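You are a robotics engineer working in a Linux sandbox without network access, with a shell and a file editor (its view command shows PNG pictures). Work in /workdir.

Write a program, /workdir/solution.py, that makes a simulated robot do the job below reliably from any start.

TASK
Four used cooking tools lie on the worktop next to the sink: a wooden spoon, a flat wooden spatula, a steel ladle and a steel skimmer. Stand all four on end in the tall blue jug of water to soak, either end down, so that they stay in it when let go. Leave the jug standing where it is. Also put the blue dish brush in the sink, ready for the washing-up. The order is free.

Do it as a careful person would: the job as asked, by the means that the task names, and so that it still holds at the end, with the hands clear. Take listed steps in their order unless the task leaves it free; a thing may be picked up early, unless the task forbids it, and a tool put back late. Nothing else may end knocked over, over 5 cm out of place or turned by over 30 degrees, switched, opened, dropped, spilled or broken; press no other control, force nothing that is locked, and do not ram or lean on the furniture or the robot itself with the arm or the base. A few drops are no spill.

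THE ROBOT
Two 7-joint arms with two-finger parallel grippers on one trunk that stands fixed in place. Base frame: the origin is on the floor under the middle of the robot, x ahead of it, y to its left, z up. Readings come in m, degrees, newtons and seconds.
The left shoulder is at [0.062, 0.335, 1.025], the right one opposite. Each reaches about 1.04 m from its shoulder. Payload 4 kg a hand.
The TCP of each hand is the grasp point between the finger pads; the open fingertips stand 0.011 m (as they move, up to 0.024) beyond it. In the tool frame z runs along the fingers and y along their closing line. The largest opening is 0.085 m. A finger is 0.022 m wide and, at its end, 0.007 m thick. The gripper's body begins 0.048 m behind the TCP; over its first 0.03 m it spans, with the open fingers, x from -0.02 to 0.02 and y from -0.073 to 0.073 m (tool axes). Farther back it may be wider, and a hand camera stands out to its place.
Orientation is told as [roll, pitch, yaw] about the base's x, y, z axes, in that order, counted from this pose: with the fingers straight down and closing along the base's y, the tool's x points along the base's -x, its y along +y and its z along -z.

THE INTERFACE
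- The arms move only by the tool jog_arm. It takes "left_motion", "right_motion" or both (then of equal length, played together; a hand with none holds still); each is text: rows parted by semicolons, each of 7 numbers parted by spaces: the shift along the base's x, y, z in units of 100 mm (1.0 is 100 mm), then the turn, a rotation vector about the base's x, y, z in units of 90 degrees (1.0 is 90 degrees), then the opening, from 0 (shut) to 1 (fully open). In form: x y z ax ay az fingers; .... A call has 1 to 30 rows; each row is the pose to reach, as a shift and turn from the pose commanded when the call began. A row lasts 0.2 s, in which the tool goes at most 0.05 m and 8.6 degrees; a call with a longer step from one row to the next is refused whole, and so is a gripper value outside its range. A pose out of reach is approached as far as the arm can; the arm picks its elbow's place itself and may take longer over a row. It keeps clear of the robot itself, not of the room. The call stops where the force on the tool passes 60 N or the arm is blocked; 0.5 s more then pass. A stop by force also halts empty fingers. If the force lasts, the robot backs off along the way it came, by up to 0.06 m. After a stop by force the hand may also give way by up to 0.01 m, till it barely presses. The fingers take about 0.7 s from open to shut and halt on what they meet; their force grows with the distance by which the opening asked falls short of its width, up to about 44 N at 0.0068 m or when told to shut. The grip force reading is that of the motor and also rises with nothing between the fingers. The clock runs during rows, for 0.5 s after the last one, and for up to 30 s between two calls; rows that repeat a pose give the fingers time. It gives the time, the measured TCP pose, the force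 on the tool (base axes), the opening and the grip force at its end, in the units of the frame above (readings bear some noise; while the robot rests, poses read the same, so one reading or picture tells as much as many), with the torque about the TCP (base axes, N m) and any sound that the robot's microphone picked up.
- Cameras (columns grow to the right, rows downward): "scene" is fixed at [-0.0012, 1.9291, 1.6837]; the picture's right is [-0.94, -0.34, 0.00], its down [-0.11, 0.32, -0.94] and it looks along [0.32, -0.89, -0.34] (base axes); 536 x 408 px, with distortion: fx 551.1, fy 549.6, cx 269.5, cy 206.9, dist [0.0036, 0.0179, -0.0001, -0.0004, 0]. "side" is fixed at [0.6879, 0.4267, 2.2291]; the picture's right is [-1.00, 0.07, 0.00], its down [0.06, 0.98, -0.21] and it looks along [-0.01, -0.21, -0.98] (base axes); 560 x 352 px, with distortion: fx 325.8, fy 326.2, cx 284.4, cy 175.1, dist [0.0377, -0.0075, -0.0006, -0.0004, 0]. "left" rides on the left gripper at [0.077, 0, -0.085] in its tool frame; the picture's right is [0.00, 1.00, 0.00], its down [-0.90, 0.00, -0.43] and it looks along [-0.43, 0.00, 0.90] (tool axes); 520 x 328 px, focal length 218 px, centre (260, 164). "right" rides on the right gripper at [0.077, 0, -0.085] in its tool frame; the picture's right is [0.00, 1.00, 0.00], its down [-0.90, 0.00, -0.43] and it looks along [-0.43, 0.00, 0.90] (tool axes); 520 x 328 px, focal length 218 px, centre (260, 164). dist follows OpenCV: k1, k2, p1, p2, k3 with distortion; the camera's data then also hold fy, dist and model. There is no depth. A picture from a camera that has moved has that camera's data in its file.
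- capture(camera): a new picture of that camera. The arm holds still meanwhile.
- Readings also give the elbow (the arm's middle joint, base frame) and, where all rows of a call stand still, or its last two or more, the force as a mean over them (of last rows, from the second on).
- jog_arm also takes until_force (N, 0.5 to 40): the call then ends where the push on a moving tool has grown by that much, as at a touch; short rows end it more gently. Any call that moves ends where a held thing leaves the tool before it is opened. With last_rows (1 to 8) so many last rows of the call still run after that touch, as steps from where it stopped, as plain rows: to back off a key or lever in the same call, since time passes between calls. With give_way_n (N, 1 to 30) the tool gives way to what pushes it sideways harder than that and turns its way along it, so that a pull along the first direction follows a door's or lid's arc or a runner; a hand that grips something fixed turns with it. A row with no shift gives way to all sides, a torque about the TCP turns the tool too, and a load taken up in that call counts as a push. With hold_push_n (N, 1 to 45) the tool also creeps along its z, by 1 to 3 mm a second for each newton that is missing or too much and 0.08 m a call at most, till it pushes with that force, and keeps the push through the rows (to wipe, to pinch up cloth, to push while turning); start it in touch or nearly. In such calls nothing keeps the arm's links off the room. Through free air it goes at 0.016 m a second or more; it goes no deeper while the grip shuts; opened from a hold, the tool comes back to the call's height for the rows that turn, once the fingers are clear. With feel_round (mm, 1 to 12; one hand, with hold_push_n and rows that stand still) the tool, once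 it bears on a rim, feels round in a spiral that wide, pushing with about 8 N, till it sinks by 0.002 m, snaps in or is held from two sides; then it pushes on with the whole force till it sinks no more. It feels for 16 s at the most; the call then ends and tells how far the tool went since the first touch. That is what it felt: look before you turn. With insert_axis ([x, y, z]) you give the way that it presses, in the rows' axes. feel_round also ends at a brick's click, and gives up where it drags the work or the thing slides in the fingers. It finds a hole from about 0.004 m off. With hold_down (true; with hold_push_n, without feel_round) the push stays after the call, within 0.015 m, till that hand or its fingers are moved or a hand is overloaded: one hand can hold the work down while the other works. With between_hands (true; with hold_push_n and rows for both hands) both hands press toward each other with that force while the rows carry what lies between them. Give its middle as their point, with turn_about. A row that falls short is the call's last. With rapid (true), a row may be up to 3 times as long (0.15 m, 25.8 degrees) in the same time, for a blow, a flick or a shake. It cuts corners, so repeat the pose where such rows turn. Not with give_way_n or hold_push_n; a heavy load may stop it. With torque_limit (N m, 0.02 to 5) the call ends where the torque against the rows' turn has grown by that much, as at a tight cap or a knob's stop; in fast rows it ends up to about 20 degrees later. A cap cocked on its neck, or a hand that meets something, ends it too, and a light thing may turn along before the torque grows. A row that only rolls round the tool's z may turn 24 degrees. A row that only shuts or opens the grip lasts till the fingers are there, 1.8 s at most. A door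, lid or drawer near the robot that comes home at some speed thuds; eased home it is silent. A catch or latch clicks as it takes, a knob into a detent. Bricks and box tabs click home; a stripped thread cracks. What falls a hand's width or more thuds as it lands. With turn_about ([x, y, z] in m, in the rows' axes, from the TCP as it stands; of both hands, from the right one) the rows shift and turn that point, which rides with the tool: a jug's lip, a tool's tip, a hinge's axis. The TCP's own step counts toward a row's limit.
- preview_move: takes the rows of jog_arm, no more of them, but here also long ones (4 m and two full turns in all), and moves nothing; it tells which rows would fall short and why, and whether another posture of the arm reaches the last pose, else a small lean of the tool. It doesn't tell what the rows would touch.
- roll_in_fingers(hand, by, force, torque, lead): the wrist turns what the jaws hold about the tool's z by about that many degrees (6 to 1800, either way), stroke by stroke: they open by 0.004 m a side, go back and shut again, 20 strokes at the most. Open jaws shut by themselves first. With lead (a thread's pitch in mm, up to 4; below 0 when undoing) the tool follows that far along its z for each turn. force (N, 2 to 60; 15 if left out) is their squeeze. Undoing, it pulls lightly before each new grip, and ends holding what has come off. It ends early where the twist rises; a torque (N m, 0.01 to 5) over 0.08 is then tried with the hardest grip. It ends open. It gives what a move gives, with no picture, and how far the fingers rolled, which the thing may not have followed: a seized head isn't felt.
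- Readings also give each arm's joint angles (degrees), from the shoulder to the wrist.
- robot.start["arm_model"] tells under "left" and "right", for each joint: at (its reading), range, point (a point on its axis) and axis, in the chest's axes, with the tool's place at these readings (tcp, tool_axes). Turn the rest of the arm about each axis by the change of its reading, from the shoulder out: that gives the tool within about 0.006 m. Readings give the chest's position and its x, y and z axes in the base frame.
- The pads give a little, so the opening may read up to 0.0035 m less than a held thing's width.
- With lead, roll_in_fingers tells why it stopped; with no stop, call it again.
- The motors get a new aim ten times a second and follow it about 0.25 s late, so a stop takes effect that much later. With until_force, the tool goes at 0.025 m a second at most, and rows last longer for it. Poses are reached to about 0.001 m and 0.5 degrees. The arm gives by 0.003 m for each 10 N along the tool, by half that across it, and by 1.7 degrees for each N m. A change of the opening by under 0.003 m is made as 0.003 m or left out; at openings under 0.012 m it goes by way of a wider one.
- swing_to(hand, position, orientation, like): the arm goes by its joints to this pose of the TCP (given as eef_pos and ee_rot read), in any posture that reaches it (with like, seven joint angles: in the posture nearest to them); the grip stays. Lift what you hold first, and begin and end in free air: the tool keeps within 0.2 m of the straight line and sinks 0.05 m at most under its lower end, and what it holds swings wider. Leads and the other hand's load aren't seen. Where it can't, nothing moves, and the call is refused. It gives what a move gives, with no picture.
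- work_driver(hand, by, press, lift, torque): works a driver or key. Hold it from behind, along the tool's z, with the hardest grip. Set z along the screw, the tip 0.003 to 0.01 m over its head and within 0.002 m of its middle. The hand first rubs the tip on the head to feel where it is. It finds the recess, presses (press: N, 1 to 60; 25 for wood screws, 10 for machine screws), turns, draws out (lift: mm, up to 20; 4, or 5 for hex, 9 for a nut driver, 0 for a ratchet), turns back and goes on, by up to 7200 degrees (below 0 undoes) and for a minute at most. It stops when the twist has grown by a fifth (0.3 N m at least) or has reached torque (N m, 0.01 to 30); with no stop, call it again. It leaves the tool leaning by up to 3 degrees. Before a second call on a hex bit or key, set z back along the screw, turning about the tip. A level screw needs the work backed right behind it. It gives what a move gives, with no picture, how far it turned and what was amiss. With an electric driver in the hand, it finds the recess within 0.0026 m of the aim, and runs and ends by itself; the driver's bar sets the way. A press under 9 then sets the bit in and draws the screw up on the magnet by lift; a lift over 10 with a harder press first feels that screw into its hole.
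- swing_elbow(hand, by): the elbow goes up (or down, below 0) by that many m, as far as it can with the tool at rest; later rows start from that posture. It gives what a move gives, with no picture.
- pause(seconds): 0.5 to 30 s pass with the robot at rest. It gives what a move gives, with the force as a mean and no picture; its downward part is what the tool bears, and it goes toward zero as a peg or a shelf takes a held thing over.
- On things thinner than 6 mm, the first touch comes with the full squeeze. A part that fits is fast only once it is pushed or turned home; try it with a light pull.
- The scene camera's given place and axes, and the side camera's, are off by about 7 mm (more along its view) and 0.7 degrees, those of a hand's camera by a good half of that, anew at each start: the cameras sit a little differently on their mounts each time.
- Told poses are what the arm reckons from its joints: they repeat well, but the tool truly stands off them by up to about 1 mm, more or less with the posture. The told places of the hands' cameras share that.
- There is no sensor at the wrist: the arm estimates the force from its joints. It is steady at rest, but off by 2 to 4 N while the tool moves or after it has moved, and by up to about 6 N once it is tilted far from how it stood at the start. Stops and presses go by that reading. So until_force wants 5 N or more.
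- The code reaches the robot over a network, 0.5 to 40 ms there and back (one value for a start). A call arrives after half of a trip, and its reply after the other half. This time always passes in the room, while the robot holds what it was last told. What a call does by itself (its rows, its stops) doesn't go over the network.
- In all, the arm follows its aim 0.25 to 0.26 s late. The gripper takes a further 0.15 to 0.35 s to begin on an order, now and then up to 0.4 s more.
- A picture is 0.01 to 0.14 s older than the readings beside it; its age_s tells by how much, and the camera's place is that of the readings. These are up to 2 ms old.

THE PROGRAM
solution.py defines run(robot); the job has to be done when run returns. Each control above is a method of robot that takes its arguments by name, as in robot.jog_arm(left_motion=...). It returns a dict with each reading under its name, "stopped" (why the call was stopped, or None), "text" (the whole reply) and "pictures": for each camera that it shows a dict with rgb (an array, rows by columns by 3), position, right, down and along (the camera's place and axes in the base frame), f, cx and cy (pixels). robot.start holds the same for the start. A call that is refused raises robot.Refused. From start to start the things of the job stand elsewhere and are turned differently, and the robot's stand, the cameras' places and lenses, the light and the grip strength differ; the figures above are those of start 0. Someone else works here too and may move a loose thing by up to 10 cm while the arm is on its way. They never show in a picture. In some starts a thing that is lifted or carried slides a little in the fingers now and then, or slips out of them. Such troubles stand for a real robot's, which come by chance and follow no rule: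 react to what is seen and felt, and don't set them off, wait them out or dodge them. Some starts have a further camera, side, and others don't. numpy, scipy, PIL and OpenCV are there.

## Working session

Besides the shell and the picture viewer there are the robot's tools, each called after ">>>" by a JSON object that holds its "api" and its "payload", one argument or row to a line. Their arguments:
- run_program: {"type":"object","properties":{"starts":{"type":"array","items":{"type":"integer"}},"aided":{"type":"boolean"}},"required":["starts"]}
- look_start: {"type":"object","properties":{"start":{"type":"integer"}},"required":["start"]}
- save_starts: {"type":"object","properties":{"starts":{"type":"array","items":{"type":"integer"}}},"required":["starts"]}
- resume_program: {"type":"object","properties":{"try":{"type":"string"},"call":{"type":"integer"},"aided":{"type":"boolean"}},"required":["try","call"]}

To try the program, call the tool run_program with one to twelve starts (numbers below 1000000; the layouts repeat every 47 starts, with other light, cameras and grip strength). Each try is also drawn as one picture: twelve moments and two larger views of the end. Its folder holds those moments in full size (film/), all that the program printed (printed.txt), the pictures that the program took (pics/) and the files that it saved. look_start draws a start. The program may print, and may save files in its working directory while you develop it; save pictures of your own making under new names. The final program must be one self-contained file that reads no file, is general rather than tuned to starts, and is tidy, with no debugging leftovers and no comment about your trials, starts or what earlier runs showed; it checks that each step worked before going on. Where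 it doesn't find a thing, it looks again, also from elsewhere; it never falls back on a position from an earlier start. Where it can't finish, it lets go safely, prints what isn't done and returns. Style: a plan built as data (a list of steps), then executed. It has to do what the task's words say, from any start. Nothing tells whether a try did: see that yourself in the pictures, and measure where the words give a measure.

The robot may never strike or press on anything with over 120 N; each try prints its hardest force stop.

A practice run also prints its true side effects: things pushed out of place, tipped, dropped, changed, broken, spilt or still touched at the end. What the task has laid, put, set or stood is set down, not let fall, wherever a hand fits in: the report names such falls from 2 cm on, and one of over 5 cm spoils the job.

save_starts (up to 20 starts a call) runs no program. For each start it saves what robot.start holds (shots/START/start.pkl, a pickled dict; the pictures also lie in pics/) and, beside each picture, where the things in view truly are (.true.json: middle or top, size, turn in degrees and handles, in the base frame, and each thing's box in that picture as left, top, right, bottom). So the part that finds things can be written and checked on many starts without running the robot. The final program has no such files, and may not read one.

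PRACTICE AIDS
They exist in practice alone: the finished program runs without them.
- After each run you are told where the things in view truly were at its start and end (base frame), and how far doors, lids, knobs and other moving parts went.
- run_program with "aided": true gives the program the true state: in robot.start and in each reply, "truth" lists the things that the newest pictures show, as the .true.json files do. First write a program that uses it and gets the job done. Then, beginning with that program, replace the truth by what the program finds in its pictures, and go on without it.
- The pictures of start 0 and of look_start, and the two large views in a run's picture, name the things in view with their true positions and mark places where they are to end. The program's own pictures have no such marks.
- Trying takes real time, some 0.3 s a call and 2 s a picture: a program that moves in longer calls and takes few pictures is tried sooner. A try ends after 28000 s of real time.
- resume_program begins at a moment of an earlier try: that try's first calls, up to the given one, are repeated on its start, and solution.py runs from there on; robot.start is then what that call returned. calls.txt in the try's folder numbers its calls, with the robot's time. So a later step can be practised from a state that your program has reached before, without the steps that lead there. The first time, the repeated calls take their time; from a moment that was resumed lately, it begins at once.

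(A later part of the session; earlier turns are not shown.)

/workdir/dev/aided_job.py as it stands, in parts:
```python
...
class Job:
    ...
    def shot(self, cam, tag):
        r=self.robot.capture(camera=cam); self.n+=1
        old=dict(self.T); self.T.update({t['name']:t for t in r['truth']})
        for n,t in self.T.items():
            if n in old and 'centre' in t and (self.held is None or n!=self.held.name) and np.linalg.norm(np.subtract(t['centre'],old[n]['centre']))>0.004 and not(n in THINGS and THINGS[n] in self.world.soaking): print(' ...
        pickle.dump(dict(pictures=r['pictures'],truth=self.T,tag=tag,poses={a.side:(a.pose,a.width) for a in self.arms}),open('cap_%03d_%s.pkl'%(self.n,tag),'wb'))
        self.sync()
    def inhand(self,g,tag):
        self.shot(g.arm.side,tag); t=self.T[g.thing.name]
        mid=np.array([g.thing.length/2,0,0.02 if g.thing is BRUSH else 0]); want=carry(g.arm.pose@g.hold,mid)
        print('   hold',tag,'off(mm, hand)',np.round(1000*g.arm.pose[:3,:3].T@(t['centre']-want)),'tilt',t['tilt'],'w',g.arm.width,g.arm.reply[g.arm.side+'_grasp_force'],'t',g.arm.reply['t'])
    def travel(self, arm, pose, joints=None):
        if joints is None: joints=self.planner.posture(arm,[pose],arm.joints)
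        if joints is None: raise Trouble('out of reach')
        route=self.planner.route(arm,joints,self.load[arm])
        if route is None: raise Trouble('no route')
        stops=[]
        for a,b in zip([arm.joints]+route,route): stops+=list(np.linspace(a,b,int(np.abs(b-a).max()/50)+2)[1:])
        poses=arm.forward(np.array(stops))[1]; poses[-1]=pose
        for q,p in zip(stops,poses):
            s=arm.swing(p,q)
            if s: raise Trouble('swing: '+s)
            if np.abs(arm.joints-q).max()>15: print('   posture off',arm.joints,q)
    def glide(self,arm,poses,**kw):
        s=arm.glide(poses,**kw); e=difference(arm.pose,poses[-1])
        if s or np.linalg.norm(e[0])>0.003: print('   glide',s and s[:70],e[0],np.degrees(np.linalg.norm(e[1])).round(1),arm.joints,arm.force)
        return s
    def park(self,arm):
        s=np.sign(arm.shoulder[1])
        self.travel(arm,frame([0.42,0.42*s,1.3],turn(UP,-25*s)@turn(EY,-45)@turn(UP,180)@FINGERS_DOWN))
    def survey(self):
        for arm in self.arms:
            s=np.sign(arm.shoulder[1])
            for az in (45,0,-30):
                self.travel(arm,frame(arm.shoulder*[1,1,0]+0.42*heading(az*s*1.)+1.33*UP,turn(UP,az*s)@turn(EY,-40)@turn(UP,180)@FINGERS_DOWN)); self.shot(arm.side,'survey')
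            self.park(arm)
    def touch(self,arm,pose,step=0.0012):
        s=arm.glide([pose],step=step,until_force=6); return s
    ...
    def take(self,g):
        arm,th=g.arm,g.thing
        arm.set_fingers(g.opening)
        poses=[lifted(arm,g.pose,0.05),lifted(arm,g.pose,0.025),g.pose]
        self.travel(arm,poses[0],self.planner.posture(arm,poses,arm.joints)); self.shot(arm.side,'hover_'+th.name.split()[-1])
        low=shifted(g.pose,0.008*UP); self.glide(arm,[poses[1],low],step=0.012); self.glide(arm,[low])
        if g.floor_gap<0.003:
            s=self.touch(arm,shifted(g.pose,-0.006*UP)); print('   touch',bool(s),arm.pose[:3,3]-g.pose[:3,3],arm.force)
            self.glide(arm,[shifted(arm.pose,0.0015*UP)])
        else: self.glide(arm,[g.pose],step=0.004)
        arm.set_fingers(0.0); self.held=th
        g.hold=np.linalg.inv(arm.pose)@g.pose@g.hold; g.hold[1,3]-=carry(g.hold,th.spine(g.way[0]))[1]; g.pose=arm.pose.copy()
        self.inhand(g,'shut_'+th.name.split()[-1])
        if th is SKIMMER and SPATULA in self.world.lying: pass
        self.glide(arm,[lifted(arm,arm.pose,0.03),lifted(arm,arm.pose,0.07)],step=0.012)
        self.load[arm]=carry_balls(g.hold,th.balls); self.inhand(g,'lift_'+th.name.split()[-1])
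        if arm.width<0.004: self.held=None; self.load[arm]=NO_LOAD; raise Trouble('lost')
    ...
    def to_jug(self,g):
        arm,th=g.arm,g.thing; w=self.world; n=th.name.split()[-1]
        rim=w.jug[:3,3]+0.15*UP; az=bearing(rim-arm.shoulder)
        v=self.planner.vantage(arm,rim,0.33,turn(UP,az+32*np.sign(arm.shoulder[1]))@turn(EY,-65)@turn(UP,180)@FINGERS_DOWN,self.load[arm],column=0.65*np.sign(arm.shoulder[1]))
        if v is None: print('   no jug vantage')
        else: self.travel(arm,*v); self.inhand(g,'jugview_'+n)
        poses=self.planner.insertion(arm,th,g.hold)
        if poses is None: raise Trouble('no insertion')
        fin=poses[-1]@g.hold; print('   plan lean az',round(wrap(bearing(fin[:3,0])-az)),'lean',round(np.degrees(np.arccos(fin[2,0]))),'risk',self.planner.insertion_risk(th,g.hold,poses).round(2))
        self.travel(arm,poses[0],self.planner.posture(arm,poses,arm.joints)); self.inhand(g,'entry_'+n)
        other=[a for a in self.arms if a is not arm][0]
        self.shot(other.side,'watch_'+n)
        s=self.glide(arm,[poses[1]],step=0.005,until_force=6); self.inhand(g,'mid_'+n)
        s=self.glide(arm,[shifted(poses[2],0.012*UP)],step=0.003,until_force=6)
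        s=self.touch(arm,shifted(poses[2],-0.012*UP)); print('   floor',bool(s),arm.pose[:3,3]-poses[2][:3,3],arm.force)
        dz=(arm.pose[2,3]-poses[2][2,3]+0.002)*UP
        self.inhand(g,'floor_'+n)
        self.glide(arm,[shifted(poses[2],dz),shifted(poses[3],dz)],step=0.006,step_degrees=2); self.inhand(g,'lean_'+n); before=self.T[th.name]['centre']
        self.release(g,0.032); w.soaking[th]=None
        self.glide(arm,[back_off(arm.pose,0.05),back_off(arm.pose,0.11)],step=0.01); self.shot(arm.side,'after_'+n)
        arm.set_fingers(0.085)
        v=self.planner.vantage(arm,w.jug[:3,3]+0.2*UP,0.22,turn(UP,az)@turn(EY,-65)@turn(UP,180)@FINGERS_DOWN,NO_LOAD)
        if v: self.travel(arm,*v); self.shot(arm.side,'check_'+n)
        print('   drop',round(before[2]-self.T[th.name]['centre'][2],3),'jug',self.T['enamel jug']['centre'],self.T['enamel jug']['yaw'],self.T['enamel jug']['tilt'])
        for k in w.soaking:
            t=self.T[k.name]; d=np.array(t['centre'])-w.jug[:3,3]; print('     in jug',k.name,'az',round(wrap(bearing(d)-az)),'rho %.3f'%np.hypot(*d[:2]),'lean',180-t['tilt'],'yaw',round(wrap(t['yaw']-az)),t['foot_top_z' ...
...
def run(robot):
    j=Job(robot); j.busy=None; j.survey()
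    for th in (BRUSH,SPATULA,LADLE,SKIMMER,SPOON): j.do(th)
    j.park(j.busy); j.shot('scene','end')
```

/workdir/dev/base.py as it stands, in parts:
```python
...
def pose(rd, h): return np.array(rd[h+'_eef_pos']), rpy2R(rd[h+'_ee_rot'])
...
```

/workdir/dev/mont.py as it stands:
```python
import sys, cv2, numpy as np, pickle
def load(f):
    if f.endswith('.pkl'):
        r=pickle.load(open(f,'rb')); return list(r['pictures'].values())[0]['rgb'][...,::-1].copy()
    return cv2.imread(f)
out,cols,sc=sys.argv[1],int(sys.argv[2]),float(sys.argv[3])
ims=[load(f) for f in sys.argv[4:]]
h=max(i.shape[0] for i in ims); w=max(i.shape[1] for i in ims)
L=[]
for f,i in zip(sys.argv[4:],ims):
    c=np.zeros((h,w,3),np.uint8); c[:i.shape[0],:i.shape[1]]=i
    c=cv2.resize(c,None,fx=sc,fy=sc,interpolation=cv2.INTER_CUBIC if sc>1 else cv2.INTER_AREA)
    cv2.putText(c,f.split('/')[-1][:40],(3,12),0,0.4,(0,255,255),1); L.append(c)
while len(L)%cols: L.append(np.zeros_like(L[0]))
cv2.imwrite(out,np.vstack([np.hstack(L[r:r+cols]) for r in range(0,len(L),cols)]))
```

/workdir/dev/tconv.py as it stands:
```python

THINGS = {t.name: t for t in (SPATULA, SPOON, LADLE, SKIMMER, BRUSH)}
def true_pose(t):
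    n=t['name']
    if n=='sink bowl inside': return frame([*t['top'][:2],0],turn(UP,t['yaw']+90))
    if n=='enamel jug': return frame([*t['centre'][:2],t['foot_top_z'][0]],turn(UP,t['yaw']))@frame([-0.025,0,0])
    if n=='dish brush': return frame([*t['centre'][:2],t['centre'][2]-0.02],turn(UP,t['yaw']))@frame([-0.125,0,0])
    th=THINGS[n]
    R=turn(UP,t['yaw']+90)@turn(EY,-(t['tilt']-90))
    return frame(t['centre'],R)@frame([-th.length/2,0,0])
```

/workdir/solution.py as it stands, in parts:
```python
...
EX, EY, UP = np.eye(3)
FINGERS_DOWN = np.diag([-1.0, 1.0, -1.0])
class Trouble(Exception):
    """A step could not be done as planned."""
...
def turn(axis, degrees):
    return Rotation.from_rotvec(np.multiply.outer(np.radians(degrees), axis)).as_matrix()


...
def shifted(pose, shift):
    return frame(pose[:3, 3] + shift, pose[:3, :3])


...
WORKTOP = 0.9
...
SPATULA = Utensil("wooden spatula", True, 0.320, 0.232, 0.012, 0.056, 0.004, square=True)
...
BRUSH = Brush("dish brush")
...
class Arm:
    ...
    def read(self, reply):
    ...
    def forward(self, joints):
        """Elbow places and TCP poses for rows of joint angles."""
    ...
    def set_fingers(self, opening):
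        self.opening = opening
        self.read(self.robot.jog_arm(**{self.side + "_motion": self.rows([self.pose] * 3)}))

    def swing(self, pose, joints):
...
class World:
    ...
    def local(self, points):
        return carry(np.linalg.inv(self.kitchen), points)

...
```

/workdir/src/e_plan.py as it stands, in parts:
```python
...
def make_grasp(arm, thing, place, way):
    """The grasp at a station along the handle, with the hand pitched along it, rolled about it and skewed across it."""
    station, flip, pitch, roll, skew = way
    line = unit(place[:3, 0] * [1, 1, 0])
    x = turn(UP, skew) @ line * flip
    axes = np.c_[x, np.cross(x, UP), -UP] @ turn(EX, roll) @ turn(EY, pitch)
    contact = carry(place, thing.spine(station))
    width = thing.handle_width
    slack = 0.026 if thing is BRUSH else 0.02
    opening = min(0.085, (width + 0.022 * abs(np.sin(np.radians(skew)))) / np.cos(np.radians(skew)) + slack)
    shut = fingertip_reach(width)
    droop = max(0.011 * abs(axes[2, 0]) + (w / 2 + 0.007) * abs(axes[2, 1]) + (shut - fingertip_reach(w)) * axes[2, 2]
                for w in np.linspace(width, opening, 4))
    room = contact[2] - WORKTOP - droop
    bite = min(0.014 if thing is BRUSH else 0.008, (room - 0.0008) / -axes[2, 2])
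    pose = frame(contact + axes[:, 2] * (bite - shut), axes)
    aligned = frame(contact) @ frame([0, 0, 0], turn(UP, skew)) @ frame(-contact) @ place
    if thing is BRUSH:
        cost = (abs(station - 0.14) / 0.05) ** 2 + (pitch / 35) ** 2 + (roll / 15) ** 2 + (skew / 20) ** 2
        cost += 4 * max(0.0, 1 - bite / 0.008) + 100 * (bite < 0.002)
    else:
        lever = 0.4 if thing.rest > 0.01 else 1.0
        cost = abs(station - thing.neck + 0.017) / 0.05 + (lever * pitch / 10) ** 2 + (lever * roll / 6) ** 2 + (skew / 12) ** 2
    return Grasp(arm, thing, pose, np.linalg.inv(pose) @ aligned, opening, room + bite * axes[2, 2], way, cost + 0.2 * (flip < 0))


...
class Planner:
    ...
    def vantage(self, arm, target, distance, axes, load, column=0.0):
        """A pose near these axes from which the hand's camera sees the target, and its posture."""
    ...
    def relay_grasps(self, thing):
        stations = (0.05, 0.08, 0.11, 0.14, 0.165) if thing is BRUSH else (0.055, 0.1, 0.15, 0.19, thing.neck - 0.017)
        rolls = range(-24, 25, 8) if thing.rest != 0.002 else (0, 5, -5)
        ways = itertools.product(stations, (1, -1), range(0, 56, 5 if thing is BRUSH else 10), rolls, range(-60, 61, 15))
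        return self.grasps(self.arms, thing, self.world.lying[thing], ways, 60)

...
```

```bash
cd /workdir; python3 - <<'E'
p='/workdir/src/e_plan.py'; s=open(p).read()
s=s.replace('''        lever = 0.4 if thing.rest > 0.01 else 1.0
        cost = abs(station - thing.neck + 0.017) / 0.05 + (lever * pitch / 10) ** 2 + (lever * roll / 6) ** 2 + (skew / 12) ** 2
''','''        play = np.clip((contact[2] - WORKTOP - 0.001) / 0.003, 0.3, 2.5)
        cost = abs(station - thing.neck + 0.017) / 0.05 + (pitch / 8 / max(play, 0.7)) ** 2 + (roll / 4 / play) ** 2 + (skew / 12) ** 2
''')
s=s.replace("rolls = range(-24, 25, 8) if thing.rest != 0.002 else (0, 5, -5)","rolls = range(-24, 25, 8)")
open(p,'w').write(s)
p='/workdir/dev/aided_job.py'; s=open(p).read()
a=s.index("        stops=[]"); b=s.index("    def glide(")
s=s[:a]+'''        stops=[]
        for a,b in zip([arm.joints]+route,route):
            for n in range(1,8):
                z=arm.forward(np.linspace(a,b,6*n+1))[1][:,2,3]
                if np.abs(b-a).max()/n<100 and all(z[6*k:6*k+7].min()>min(z[6*k],z[6*k+6])-0.03 for k in range(n)): break
            stops+=list(np.linspace(a,b,n+1)[1:])
        poses=arm.forward(np.array(stops))[1]; poses[-1]=pose
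        for q,p in zip(stops,poses):
            try: s=arm.swing(p,q)
            except self.robot.Refused as e:
                print('   refused',arm.joints,q); s=arm.glide(list(arm.forward(np.linspace(arm.joints,q,6)[1:-1])[1])+[p])
            if s: raise Trouble('swing: '+s)
            if np.abs(arm.joints-q).max()>20: print('   posture off',arm.joints,q)
'''+s[b:]
s=s.replace('''        low=shifted(g.pose,0.008*UP)''','''        if np.linalg.norm(self.world.lying[th][:3,3]-(g.pose@g.hold)[:3,3])>0.004 and not g.way[4]: raise Trouble('moved')
        low=shifted(g.pose,0.005*UP)''')
s=s.replace("self.touch(arm,shifted(g.pose,-0.006*UP))","self.touch(arm,shifted(g.pose,-0.01*UP))").replace('''arm.force)
            self.glide(arm,[shifted(arm.pose,0.0015*UP)])
        else''','''arm.force)
        else''')
s=s.replace("arm.set_fingers(0.0); self.held=th","arm.set_fingers(0.0); self.held=th; print('   shut',arm.pose[:3,3]-g.pose[:3,3],arm.force)")
s=s.replace("v=self.planner.vantage(arm,rim,0.33,turn(UP,az+32*np.sign(arm.shoulder[1]))@turn(EY,-65)@turn(UP,180)@FINGERS_DOWN,self.load[arm],column=0.65*np.sign(arm.shoulder[1]))",
 "sd=np.sign(self.world.local(rim)[1]+0.62); v=self.planner.vantage(arm,rim,0.33,turn(UP,az+12*sd)@turn(EY,-65)@turn(UP,180)@FINGERS_DOWN,self.load[arm],column=0.65*sd)")
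s=s.replace("        self.shot(other.side,'watch_'+n)\n","")
s=s.replace("j.busy=None; j.survey()\n    for th in (BRUSH,SPATULA","j.busy=None\n    for th in (SPATULA").replace("j.park(j.busy); j.shot('scene','end')","j.shot('scene','end')")
s=s.replace("self.inhand(g,'floor_'+n)","")
open(p,'w').write(s)
E
cat src/{a_head,b_shapes,c_arm,d_world,e_plan}.py dev/tconv.py dev/aided_job.py > solution.py
```

```text
(no output)
```

>>> {"api": "run_program", "payload": {
  "starts": [2,9],
  "aided": true
}}

```text
start 2: the program ran to its end; ended at 249 s after 137 calls; force stops 0; side effects: none; picture: runs/009_start2/film.png
truly, at the start (base frame, m): wooden spoon middle [0.667, 0.028, 0.904], turned 0.0 degrees; enamel jug middle [0.945, -0.245, 0.995], turned 153.0 degrees; wooden spatula middle [0.557, -0.027, 0.904], turned 0.0 degrees; ladle middle [0.675, -0.349, 0.913], turned 158.0 degrees; skimmer middle [0.577, -0.308, 0.902], turned 0.0 degrees; dish brush middle [0.877, 0.075, 0.921], turned -80.0 degrees; sink bowl inside top [0.767, 0.44, 0.73], turned -90.0 degrees
truly, at the end (base frame, m): wooden spoon middle [0.959, -0.234, 1.051], turned -40.0 degrees; enamel jug middle [0.945, -0.245, 0.995], turned 153.0 degrees; wooden spatula middle [0.996, -0.261, 1.056], turned -97.0 degrees; ladle middle [0.987, -0.239, 1.052], turned -46.0 degrees; skimmer middle [0.981, -0.278, 1.062], turned -102.0 degrees; dish brush middle [0.877, 0.075, 0.921], turned -80.0 degrees; sink bowl inside top [0.767, 0.44, 0.73], turned -90.0 degrees; small copper pan middle [1.085, -0.28, 1.318], turned -90.0 degrees; sponge middle [1.0, 0.05, 0.916]
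truly, parts that move: sink unit cupboard door turns from 0 (shut) to 94 (open) degrees: 0 at the start, 0 to 0 on the way, 0 at the end
19 49.3 t 98.4
   floor True [-0.0007  0.0002 -0.0032] [-0.1  2.6  0. ]
   hold lean_ladle off(mm, hand) [-1. -0.  0.] tilt 163 w 0.0119 48.3 t 111.5
   drop 0.007 jug [0.945, -0.245, 0.995] 153.0 0
     in jug wooden spatula az -4 rho 0.026 lean 22 yaw -107 [0.903, 1.204]
     in jug ladle az 41 rho 0.024 lean 23 yaw -67 [0.896, 1.206]
skimmer right (0.22499999999999998, 1, 0, 0, 0) 
   touch True [ 0.0004 -0.0002 -0.0018] [-0.3  1.3 -0.9]
   shut [ 0.0006 -0.0004 -0.0012] [0.4 0.8 1.6]
   hold shut_skimmer off(mm, hand) [-0.  0.  0.] tilt 90 w 0.0119 48.5 t 141.9
   hold lift_skimmer off(mm, hand) [-0.  0.  0.] tilt 90 w 0.0119 48.7 t 143.8
   refused [  0.   17.6  -4.6  88.1 -19.3  47.7  79.6] [-28.5     19.9015 -25.6845  96.9499 -84.5684  -6.4695  90.9175]
   hold jugview_skimmer off(mm, hand) [-1.  0. -0.] tilt 155 w 0.0119 49.0 t 151.3
   plan lean az -60 lean 17 risk 0.75
   hold entry_skimmer off(mm, hand) [-1.  1.  1.] tilt 180 w 0.0119 48.9 t 155.5
   hold mid_skimmer off(mm, hand) [-1. -0.  0.] tilt 179 w 0.0119 48.4 t 161.0
   floor True [-0.0009  0.0001  0.0008] [ 1.1 -0.4 -1.9]
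   hold lean_skimmer off(mm, hand) [-0. -0. -1.] tilt 163 w 0.0119 49.0 t 173.6
   drop 0.011 jug [0.945, -0.245, 0.995] 153.0 0
     in jug wooden spatula az -14 rho 0.028 lean 20 yaw -103 [0.899, 1.212]
     in jug ladle az 32 rho 0.026 lean 23 yaw -56 [0.898, 1.204]
     in jug skimmer az -64 rho 0.025 lean 22 yaw -108 [0.894, 1.23]
wooden spoon right (0.21300000000000002, 1, 10, -4, 0) 
   touch True [ 0.0003  0.0002 -0.0017] [-0.8  1.8 -0.7]
   shut [ 0.0004  0.0003 -0.0013] [-1.   0.9 -1.4]
   hold shut_spoon off(mm, hand) [-0. -0.  0.] tilt 91 w 0.0119 49.0 t 203.1
   hold lift_spoon off(mm, hand) [-0. -0.  0.] tilt 91 w 0.0119 49.1 t 205.1
   hold jugview_spoon off(mm, hand) [-0. -0.  0.] tilt 146 w 0.0119 48.7 t 212.0
   plan lean az 80 lean 12 risk 1.56
   hold entry_spoon off(mm, hand) [-1.  0. -0.] tilt 180 w 0.0119 49.2 t 220.5
   hold mid_spoon off(mm, hand) [-1.  1.  0.] tilt 180 w 0.0119 48.6 t 225.8
   floor True [0.0001 0.0007 0.0013] [-2.2  1.9  0.7]
   hold lean_spoon off(mm, hand) [-0. -0. -3.] tilt 166 w 0.0119 49.0 t 238.2
   drop 0.013 jug [0.945, -0.245, 0.995] 153.0 0
     in jug wooden spatula az -14 rho 0.029 lean 20 yaw -102 [0.899, 1.212]
     in jug ladle az 37 rho 0.026 lean 23 yaw -51 [0.897, 1.206]
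     in jug skimmer az -62 rho 0.026 lean 22 yaw -107 [0.894, 1.23]
     in jug wooden spoon az 106 rho 0.024 lean 22 yaw -45 [0.901, 1.2]

start 9: the program ran to its end; ended at 353 s after 219 calls; force stops 0; side effects: tool rail skimmer on the floor; picture: runs/009_start9/film.png
truly, at the start (base frame, m): wooden spoon middle [0.527, -0.488, 0.904], turned -45.0 degrees; enamel jug middle [0.515, -0.882, 0.995], turned 79.0 degrees; wooden spatula middle [0.41, -0.449, 0.904], turned -45.0 degrees; ladle middle [0.266, -0.759, 0.913], turned 113.0 degrees; skimmer middle [0.225, -0.661, 0.902], turned -45.0 degrees; dish brush middle [0.636, -0.617, 0.92], turned -122.0 degrees; sink bowl inside top [0.889, -0.267, 0.73], turned -135.0 degrees
truly, at the end (base frame, m): wooden spoon middle [0.506, -0.928, 1.05], turned -173.0 degrees; enamel jug middle [0.515, -0.882, 0.995], turned 79.0 degrees; wooden spatula middle [0.521, -0.933, 1.056], turned -169.0 degrees; ladle middle [0.531, -0.893, 1.053], turned -105.0 degrees; skimmer middle [0.04, -1.142, 0.002], turned 19.0 degrees; dish brush middle [0.636, -0.617, 0.92], turned -122.0 degrees; sink bowl inside top [0.889, -0.267, 0.73], turned -135.0 degrees; small copper pan middle [0.605, -1.001, 1.318], turned -135.0 degrees; sponge middle [0.778, -0.707, 0.916]
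truly, parts that move: sink unit cupboard door turns from 0 (shut) to 94 (open) degrees: 0 at the start, 0 to 0 on the way, 0 at the end; tap lever turns from 0 (shut) to 40 (open) degrees: -0 at the start, -0 to -0 on the way, -0 at the end
0.] tilt 90 w 0.012 51.6 t 260.9
   hold lift_skimmer off(mm, hand) [-0.  0.  0.] tilt 90 w 0.012 51.7 t 262.8
   refused [-64.8  49.7  13.3  39.4 -10.   91.5   8.4] [ -8.3386  -7.8569  60.979  123.1172  23.1896  -4.2011 -14.7732]
TROUBLE swing: stopped in row 16 (right hand): the held thing left the tool; the commanded pose is now the measured one
   MOVED skimmer [0.266, -0.873, 0.971] [0.189, -1.117, 0.552] 55.0 67 at trouble
{'name': 'skimmer', 'centre': [0.189, -1.117, 0.552], 'size': [0.096, 0.004, 0.338], 'yaw': 55.0, 'tilt': 67, 'foot_top_z': [0.445, 0.66]}
   MOVED skimmer [0.189, -1.117, 0.552] [0.04, -1.142, 0.002] 19.0 90 at look_spoon
wooden spoon right (0.21300000000000002, 1, 0, 0, 0) 
   touch True [ 0.0001 -0.0001 -0.0021] [-0.8  0.3  4.2]
   shut [ 0.0002  0.0003 -0.001 ] [-1.1  0.5  6. ]
   hold shut_spoon off(mm, hand) [-0.  0.  0.] tilt 91 w 0.012 51.3 t 283.4
   hold lift_spoon off(mm, hand) [ 0. -0.  0.] tilt 91 w 0.012 51.8 t 285.3
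   refused [-13.7  31.2  -1.1  73.9   0.6  74.8  57.5] [ -8.3386  -7.8569  60.979  123.1172  23.1896  -4.2011 -14.7732]
TROUBLE swing: stopped in row 18 (right hand): the held thing left the tool; the commanded pose is now the measured one
   MOVED wooden spoon [0.527, -0.488, 0.972] [0.375, -0.806, 0.914] 86.0 90 at trouble
{'name': 'wooden spoon', 'centre': [0.375, -0.806, 0.914], 'size': [0.05, 0.01, 0.31], 'yaw': 86.0, 'tilt': 90, 'foot_top_z': [0.901, 0.927]}
   MOVED wooden spoon [0.375, -0.806, 0.914] [0.374, -0.81, 0.904] 83.0 91 at look_spoon
wooden spoon right (0.21300000000000002, 1, 0, 0, 0) 
   touch True [ 0.0004  0.0004 -0.0018] [-2.2  2.3  4.4]
   shut [-0.     -0.0002 -0.001 ] [-2.   2.9  6.8]
   hold shut_spoon off(mm, hand) [ 0.  0. -0.] tilt 91 w 0.012 51.8 t 309.4
   hold lift_spoon off(mm, hand) [0. 0. 8.] tilt 83 w 0.012 51.3 t 311.3
   hold jugview_spoon off(mm, hand) [ 0. -0. 14.] tilt 13 w 0.012 52.2 t 319.9
   plan lean az -60 lean 17 risk 0.99
   hold entry_spoon off(mm, hand) [-3. -0. 10.] tilt 8 w 0.012 51.7 t 326.8
   hold mid_spoon off(mm, hand) [-4.  0.  6.] tilt 3 w 0.012 51.7 t 332.2
   floor True [-0.0004 -0.0003  0.0004] [-6.3 -0.2  2.6]
   hold lean_spoon off(mm, hand) [-3.  0.  3.] tilt 16 w 0.012 51.9 t 343.9
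   drop 0.006 jug [0.515, -0.882, 0.995] 79.0 0
     in jug wooden spatula az -16 rho 0.029 lean 20 yaw -117 [0.901, 1.21]
     in jug ladle az 85 rho 0.025 lean 22 yaw -53 [0.896, 1.209]
     in jug wooden spoon az -49 rho 0.022 lean 159 yaw -121 [0.901, 1.2]
```

```bash
cd /workdir; head -48 runs/009_start9/printed.txt | cut -c1-170; R=runs/009_start2; python3 dev/mont.py pics/m.png 4 0.85 $R/cap_*{check_spatula,check_ladle,check_skimmer,check_spoon,jugview_spoon,entry_spoon,mid_spoon,lean_spoon}.pkl
```

```text
wooden spatula right (0.21500000000000002, 1, 0, 0, 0) 
   touch True [ 0.0006 -0.0002 -0.0019] [-0.8  1.3  2. ]
   shut [ 0.0002 -0.0001 -0.001 ] [-1.4  3.   3.6]
   hold shut_spatula off(mm, hand) [1. 0. 0.] tilt 89 w 0.012 51.5 t 26.1
   glide stopped in row 7 (right hand): the held thing left the tool; the comma [-0.0003  0.0001  0.0077] 0.1 [-13.8  15.6  -2.4  99.7   0.6  64.6  56.4] [-1.6  0.4  1.2]
   hold lift_spatula off(mm, hand) [ -2. -27.  62.] tilt 89 w 0.0 41.5 t 27.8
TROUBLE lost
{'name': 'wooden spatula', 'centre': [0.39, -0.432, 0.904], 'size': [0.056, 0.004, 0.32], 'yaw': -46.0, 'tilt': 89, 'foot_top_z': [0.9, 0.907]}
wooden spatula right (0.21500000000000002, 1, 0, 0, 0) 
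   touch True [ 0.0001 -0.0008 -0.0018] [-0.4  0.4  3. ]
   shut [ 0.0001 -0.0008 -0.0011] [-1.3  0.4  4.9]
   hold shut_spatula off(mm, hand) [-1.  0.  0.] tilt 89 w 0.012 51.5 t 40.8
   hold lift_spatula off(mm, hand) [-0.  0.  0.] tilt 89 w 0.012 52.0 t 42.7
   hold jugview_spatula off(mm, hand) [-0. -0.  1.] tilt 154 w 0.012 51.9 t 50.3
   plan lean az -20 lean 17 risk 0.0
   hold entry_spatula off(mm, hand) [-1. -1.  0.] tilt 180 w 0.012 51.9 t 55.3
   hold mid_spatula off(mm, hand) [-1. -0.  0.] tilt 179 w 0.012 51.6 t 61.4
   floor True [-0.0005  0.0001 -0.0029] [-6.9 -0.8  1.7]
   glide stopped in row 9 (right hand): the held thing left the tool; the comma [ 0.0032 -0.0107 -0.0013] 3.0 [-36.7  29.1  24.4 104.7  17.8 -32.2 -30. ] [-8.5  1.1  0.2]
   hold lean_spatula off(mm, hand) [-7.  6. 14.] tilt 156 w 0.0 42.2 t 73.4
   drop 0.0 jug [0.515, -0.882, 0.995] 79.0 0
     in jug wooden spatula az -21 rho 0.023 lean 24 yaw -108 [0.904, 1.199]
ladle right (0.22499999999999998, 1, 0, 0, 0) 
   shut [-0.0008 -0.      0.    ] [-1.2  0.3  3.1]
   hold shut_ladle off(mm, hand) [-0. -0. -0.] tilt 90 w 0.012 51.2 t 97.3
   hold lift_ladle off(mm, hand) [-1. -0.  0.] tilt 90 w 0.012 51.8 t 99.2
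   hold jugview_ladle off(mm, hand) [-2. -0. -2.] tilt 152 w 0.012 52.3 t 105.5
   plan lean az 40 lean 17 risk 0.73
   hold entry_ladle off(mm, hand) [-12.  -0.   2.] tilt 177 w 0.012 51.7 t 112.5
   hold mid_ladle off(mm, hand) [-12.  -0.   2.] tilt 177 w 0.012 51.2 t 117.6
   floor True [-0.0001 -0.      0.0079] [-7.7 -0.2  0.1]
   hold lean_ladle off(mm, hand) [-13.  -0.   2.] tilt 161 w 0.012 52.0 t 128.7
   drop 0.006 jug [0.515, -0.882, 0.995] 79.0 0
     in jug wooden spatula az -8 rho 0.024 lean 23 yaw -107 [0.904, 1.201]
     in jug ladle az 53 rho 0.023 lean 23 yaw -76 [0.895, 1.208]
skimmer right (0.22499999999999998, 1, 0, 0, 0) 
   touch True [ 0.001  -0.0006 -0.0017] [-2.7  0.2  3.4]
   shut [ 0.0002 -0.0004 -0.0012] [-0.5 -0.4  6.1]
   hold shut_skimmer off(mm, hand) [ 1.  0. -0.] tilt 90 w 0.012 51.8 t 157.7
   hold lift_skimmer off(mm, hand) [ 1. -0.  1.] tilt 90 w 0.012 51.2 t 159.6
   hold jugview_skimmer off(mm, hand) [1. 0. 0.] tilt 155 w 0.012 51.7 t 166.8
   plan lean az -60 lean 17 risk 1.05
TROUBLE swing: stopped (right hand): the held thing left the tool; the commanded pose is now the measured one
   MOVED skimmer [0.239, -0.82, 1.099] [0.297, -0.896, 0.902] -170.0 90 at trouble
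{'name': 'skimmer', 'centre': [0.297, -0.896, 0.902], 'size': [0.096, 0.004, 0.338], 'yaw': -170.0, 'tilt': 90, 'foot_top_z': [0.9, 0.904]}
skimmer right (0.22499999999999998, 1, 0, 0, 0) 
   touch True [ 0.0004  0.     -0.002 ] [-0.4  2.2  4.6]
   shut [ 0.0002  0.0001 -0.0009] [-1.9  2.4  4.5]
```

View /workdir/pics/m.png

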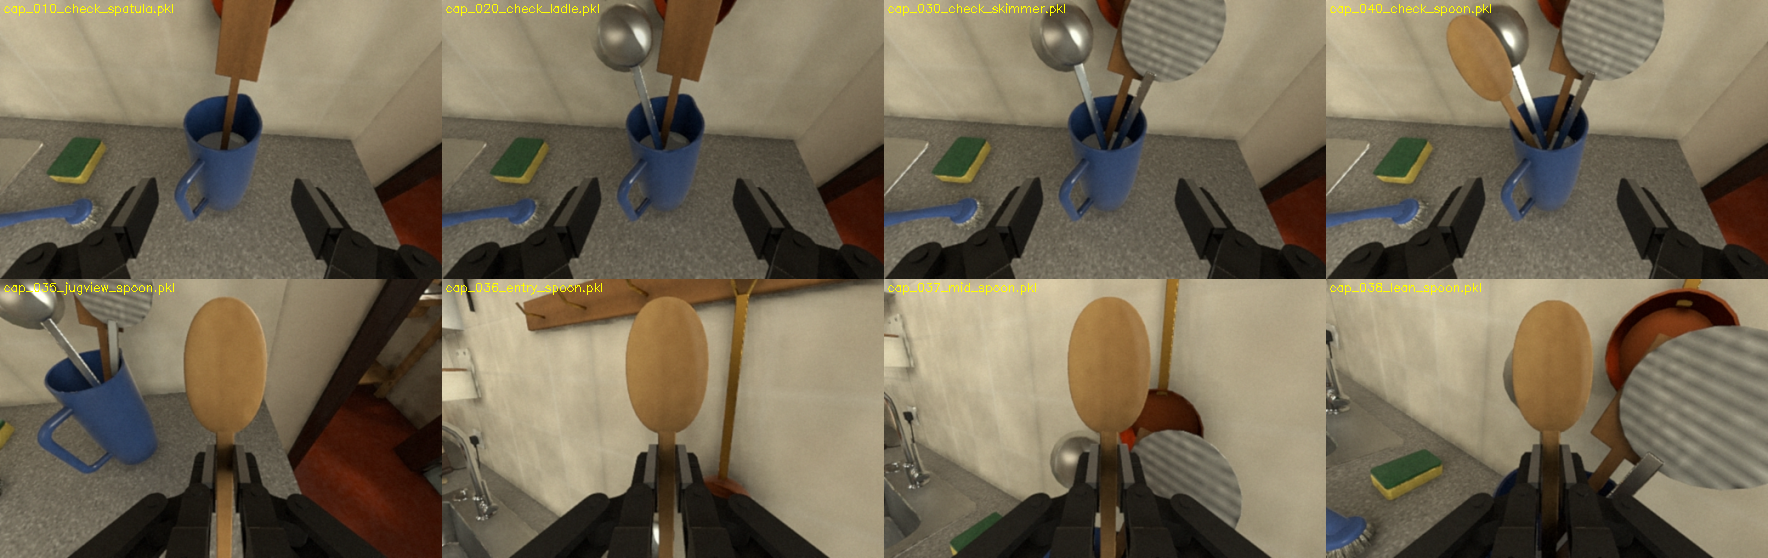

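```bash
cd /workdir; ls; wc -l src/* dev/*; cat src/a_head.py src/b_shapes.py
```

```text
dev
pics
runs
shots
solution.py
src
start0
summ.py
summ2.py
   80 src/a_head.py
   94 src/b_shapes.py
  118 src/c_arm.py
   92 src/d_world.py
  310 src/e_plan.py
  148 dev/aided_job.py
   28 dev/base.py
   15 dev/mont.py
   25 dev/plantest.py
   10 dev/tconv.py
    6 dev/truth.py
   21 dev/vis.py
  947 total
"""Stand four cooking tools in the blue jug and put the dish brush in the sink."""
import itertools
from dataclasses import dataclass

import cv2
import numpy as np
from scipy import ndimage, optimize
from scipy.spatial.transform import Rotation

EX, EY, UP = np.eye(3)
FINGERS_DOWN = np.diag([-1.0, 1.0, -1.0])


class Trouble(Exception):
    """A step could not be done as planned."""


# ---------------------------------------------------------------- geometry

def unit(v):
    return v / np.linalg.norm(v, axis=-1, keepdims=True)


def heading(degrees):
    """Level unit vector(s) at this angle from the x axis."""
    a = np.radians(degrees)
    return np.stack([np.cos(a), np.sin(a), np.zeros_like(a)], -1)


def bearing(v):
    return np.degrees(np.arctan2(v[1], v[0]))


def wrap(degrees):
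    return (degrees + 180.0) % 360.0 - 180.0


def turn(axis, degrees):
    return Rotation.from_rotvec(np.multiply.outer(np.radians(degrees), axis)).as_matrix()


def frame(position, axes=np.eye(3)):
    pose = np.eye(4)
    pose[:3, :3], pose[:3, 3] = axes, position
    return pose


def shifted(pose, shift):
    return frame(pose[:3, 3] + shift, pose[:3, :3])


def carry(pose, points):
    """Points given in a frame (or in each of a stack of frames), told in its parent."""
    if np.ndim(points) == 1:
        return pose[..., :3, :3] @ points + pose[..., :3, 3]
    return points @ np.swapaxes(pose[..., :3, :3], -1, -2) + pose[..., None, :3, 3]


def difference(a, b):
    """Shift and rotation vector that lead from pose a to pose b."""
    return b[:3, 3] - a[:3, 3], Rotation.from_matrix(b[:3, :3] @ a[:3, :3].T).as_rotvec()


def between(a, b, step, step_degrees):
    """Evenly spaced poses after a, up to b."""
    shift, spin = difference(a, b)
    n = int(max(1, np.ceil(np.linalg.norm(shift) / step), np.ceil(np.degrees(np.linalg.norm(spin)) / step_degrees)))
    return [frame(a[:3, 3] + shift * k / n, Rotation.from_rotvec(spin * k / n).as_matrix() @ a[:3, :3])
            for k in range(1, n + 1)]


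def beads(a, b, radius, spacing=None):
    """Balls (x, y, z, r) that fill the rod from a to b."""
    n = int(np.ceil(np.linalg.norm(np.subtract(b, a)) / (spacing or 1.2 * radius))) + 1
    return np.c_[np.linspace(a, b, n), np.full(n, radius)]


def carry_balls(pose, balls):
    return np.c_[carry(pose, balls[:, :3]), balls[:, 3]]


# ---------------------------------------------------------------- shapes of the things and of the room

WORKTOP = 0.9
SINK_FLOOR = 0.73
JUG_FLOOR, JUG_RIM, JUG_INNER, JUG_OUTER = 0.009, 0.19, 0.043, 0.048
LOOP, LOOP_WIDTH = 0.032, 0.024


@dataclass(frozen=True)
class Utensil:
    """A flat tool. Its frame lies at the end of its hanging loop, x toward its head, z across its flat."""
    name: str
    wooden: bool
    length: float
    neck: float
    handle_width: float
    head_width: float
    head_thickness: float
    square: bool = False

    @property
    def rest(self):
        """Height of its middle plane when it lies on a table."""
        return self.head_thickness / 2

    def spine(self, s):
        return np.array([s, 0.0, 0.0])

    def half_width(self, s):
        """Half of the head's width at s."""
        t = (2 * s - self.length - self.neck) / (self.length - self.neck)
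        return self.head_width / 2 * (np.abs(t) <= 1 if self.square else np.sqrt(np.clip(1 - t * t, 0, 1)))

    @property
    def balls(self):
        r = max(0.006, 0.8 * self.rest)
        parts = [beads([0.004, 0, 0], [self.neck, 0, 0], 0.005, 0.009), beads([0.016, -0.008, 0], [0.016, 0.008, 0], 0.004, 0.02)]
        for s in np.linspace(self.neck + r, self.length - r, 6):
            y = max(self.half_width(s) - r, 0)
            parts.append(beads([s, -y, 0], [s, y, 0], r, 0.016))
        return np.vstack(parts)


@dataclass(frozen=True)
class Brush:
    """The dish brush. Its frame lies on the table under its tail, x toward its head."""
    name: str
    length: float = 0.25
    handle_width: float = 0.022
    rest: float = 0.0
    STATIONS = (0.005, 0.02, 0.06, 0.105, 0.125, 0.165, 0.195, 0.225)
    HEIGHTS = (0.007, 0.008, 0.013, 0.018, 0.022, 0.030, 0.032, 0.028)
    HALF_WIDTHS = (0.007, 0.012, 0.0135, 0.011, 0.010, 0.009, 0.009, 0.010)

    def spine(self, s):
        return np.array([s, 0 * s, np.interp(s, self.STATIONS, self.HEIGHTS)]).T

    @property
    def balls(self):
        s = np.linspace(0.01, 0.2, 14)
        return np.vstack([np.c_[self.spine(s), np.interp(s, self.STATIONS, self.HALF_WIDTHS)], [0.225, 0, 0.022, 0.025]])


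SPATULA = Utensil("wooden spatula", True, 0.320, 0.232, 0.012, 0.056, 0.004, square=True)
SPOON = Utensil("wooden spoon", True, 0.310, 0.230, 0.013, 0.050, 0.010)
LADLE = Utensil("ladle", False, 0.318, 0.242, 0.012, 0.076, 0.026)
SKIMMER = Utensil("skimmer", False, 0.338, 0.242, 0.012, 0.096, 0.004)
BRUSH = Brush("dish brush")

# The kitchen's frame lies on the floor under the middle of the sink, x toward the wall.
FRONT_EDGE, WALL, END_EDGE = -0.307, 0.353, -1.005
SINK_HALF = (0.173, 0.218)
FURNITURE = np.array([
    [[FRONT_EDGE, END_EDGE, 0], [WALL, -SINK_HALF[1], WORKTOP]],
    [[FRONT_EDGE, SINK_HALF[1], 0], [WALL, 2, WORKTOP]],
    [[FRONT_EDGE, -0.3, 0], [-SINK_HALF[0], 0.3, WORKTOP + 0.003]],
    [[SINK_HALF[0], -0.3, 0], [WALL, 0.3, WORKTOP + 0.003]],
    [[FRONT_EDGE, -0.3, 0], [WALL, 0.3, SINK_FLOOR]],
    [[WALL, -2, 0], [1, 2, 3]],
    [[0.02, -0.025, 1.11], [0.27, 0.025, 1.28]],      # tap spout
    [[0.19, -0.11, 0.9], [0.29, 0.05, 1.15]],         # tap body and lever
    [[0.285, -0.765, 1.155], [WALL, -0.675, 1.25]],   # pan that hangs on the wall
    [[0.315, -0.735, 1.25], [WALL, -0.705, 1.45]],    # its handle
    [[0.28, -0.96, 1.44], [WALL, -0.25, 1.55]],       # hook rail
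    [[0.15, -1.05, 1.6], [WALL, 0.3, 2.0]],           # shelf
    [[0.0, 0.25, 1.4], [WALL, 2, 2.2]],               # wall cupboard
    [[-0.25, 0.33, 0.9], [WALL, 2, 1.3]],             # things beyond the sink
])
TRUNK = np.array([[[-0.12, -0.43, 0.0], [0.15, 0.43, 0.76]], [[-0.14, -0.05, 0.7], [0.02, 0.05, 1.7]],
                  [[-0.14, -0.1, 1.45], [0.1, 0.1, 1.75]]])
JUG_FITTINGS = np.vstack([beads([0.09, 0, 0.06], [0.09, 0, 0.16], 0.01), beads([0.05, 0, 0.165], [0.08, 0, 0.165], 0.01),
                          beads([0.05, 0, 0.05], [0.08, 0, 0.055], 0.01), [-0.055, 0, 0.183, 0.007]])
```

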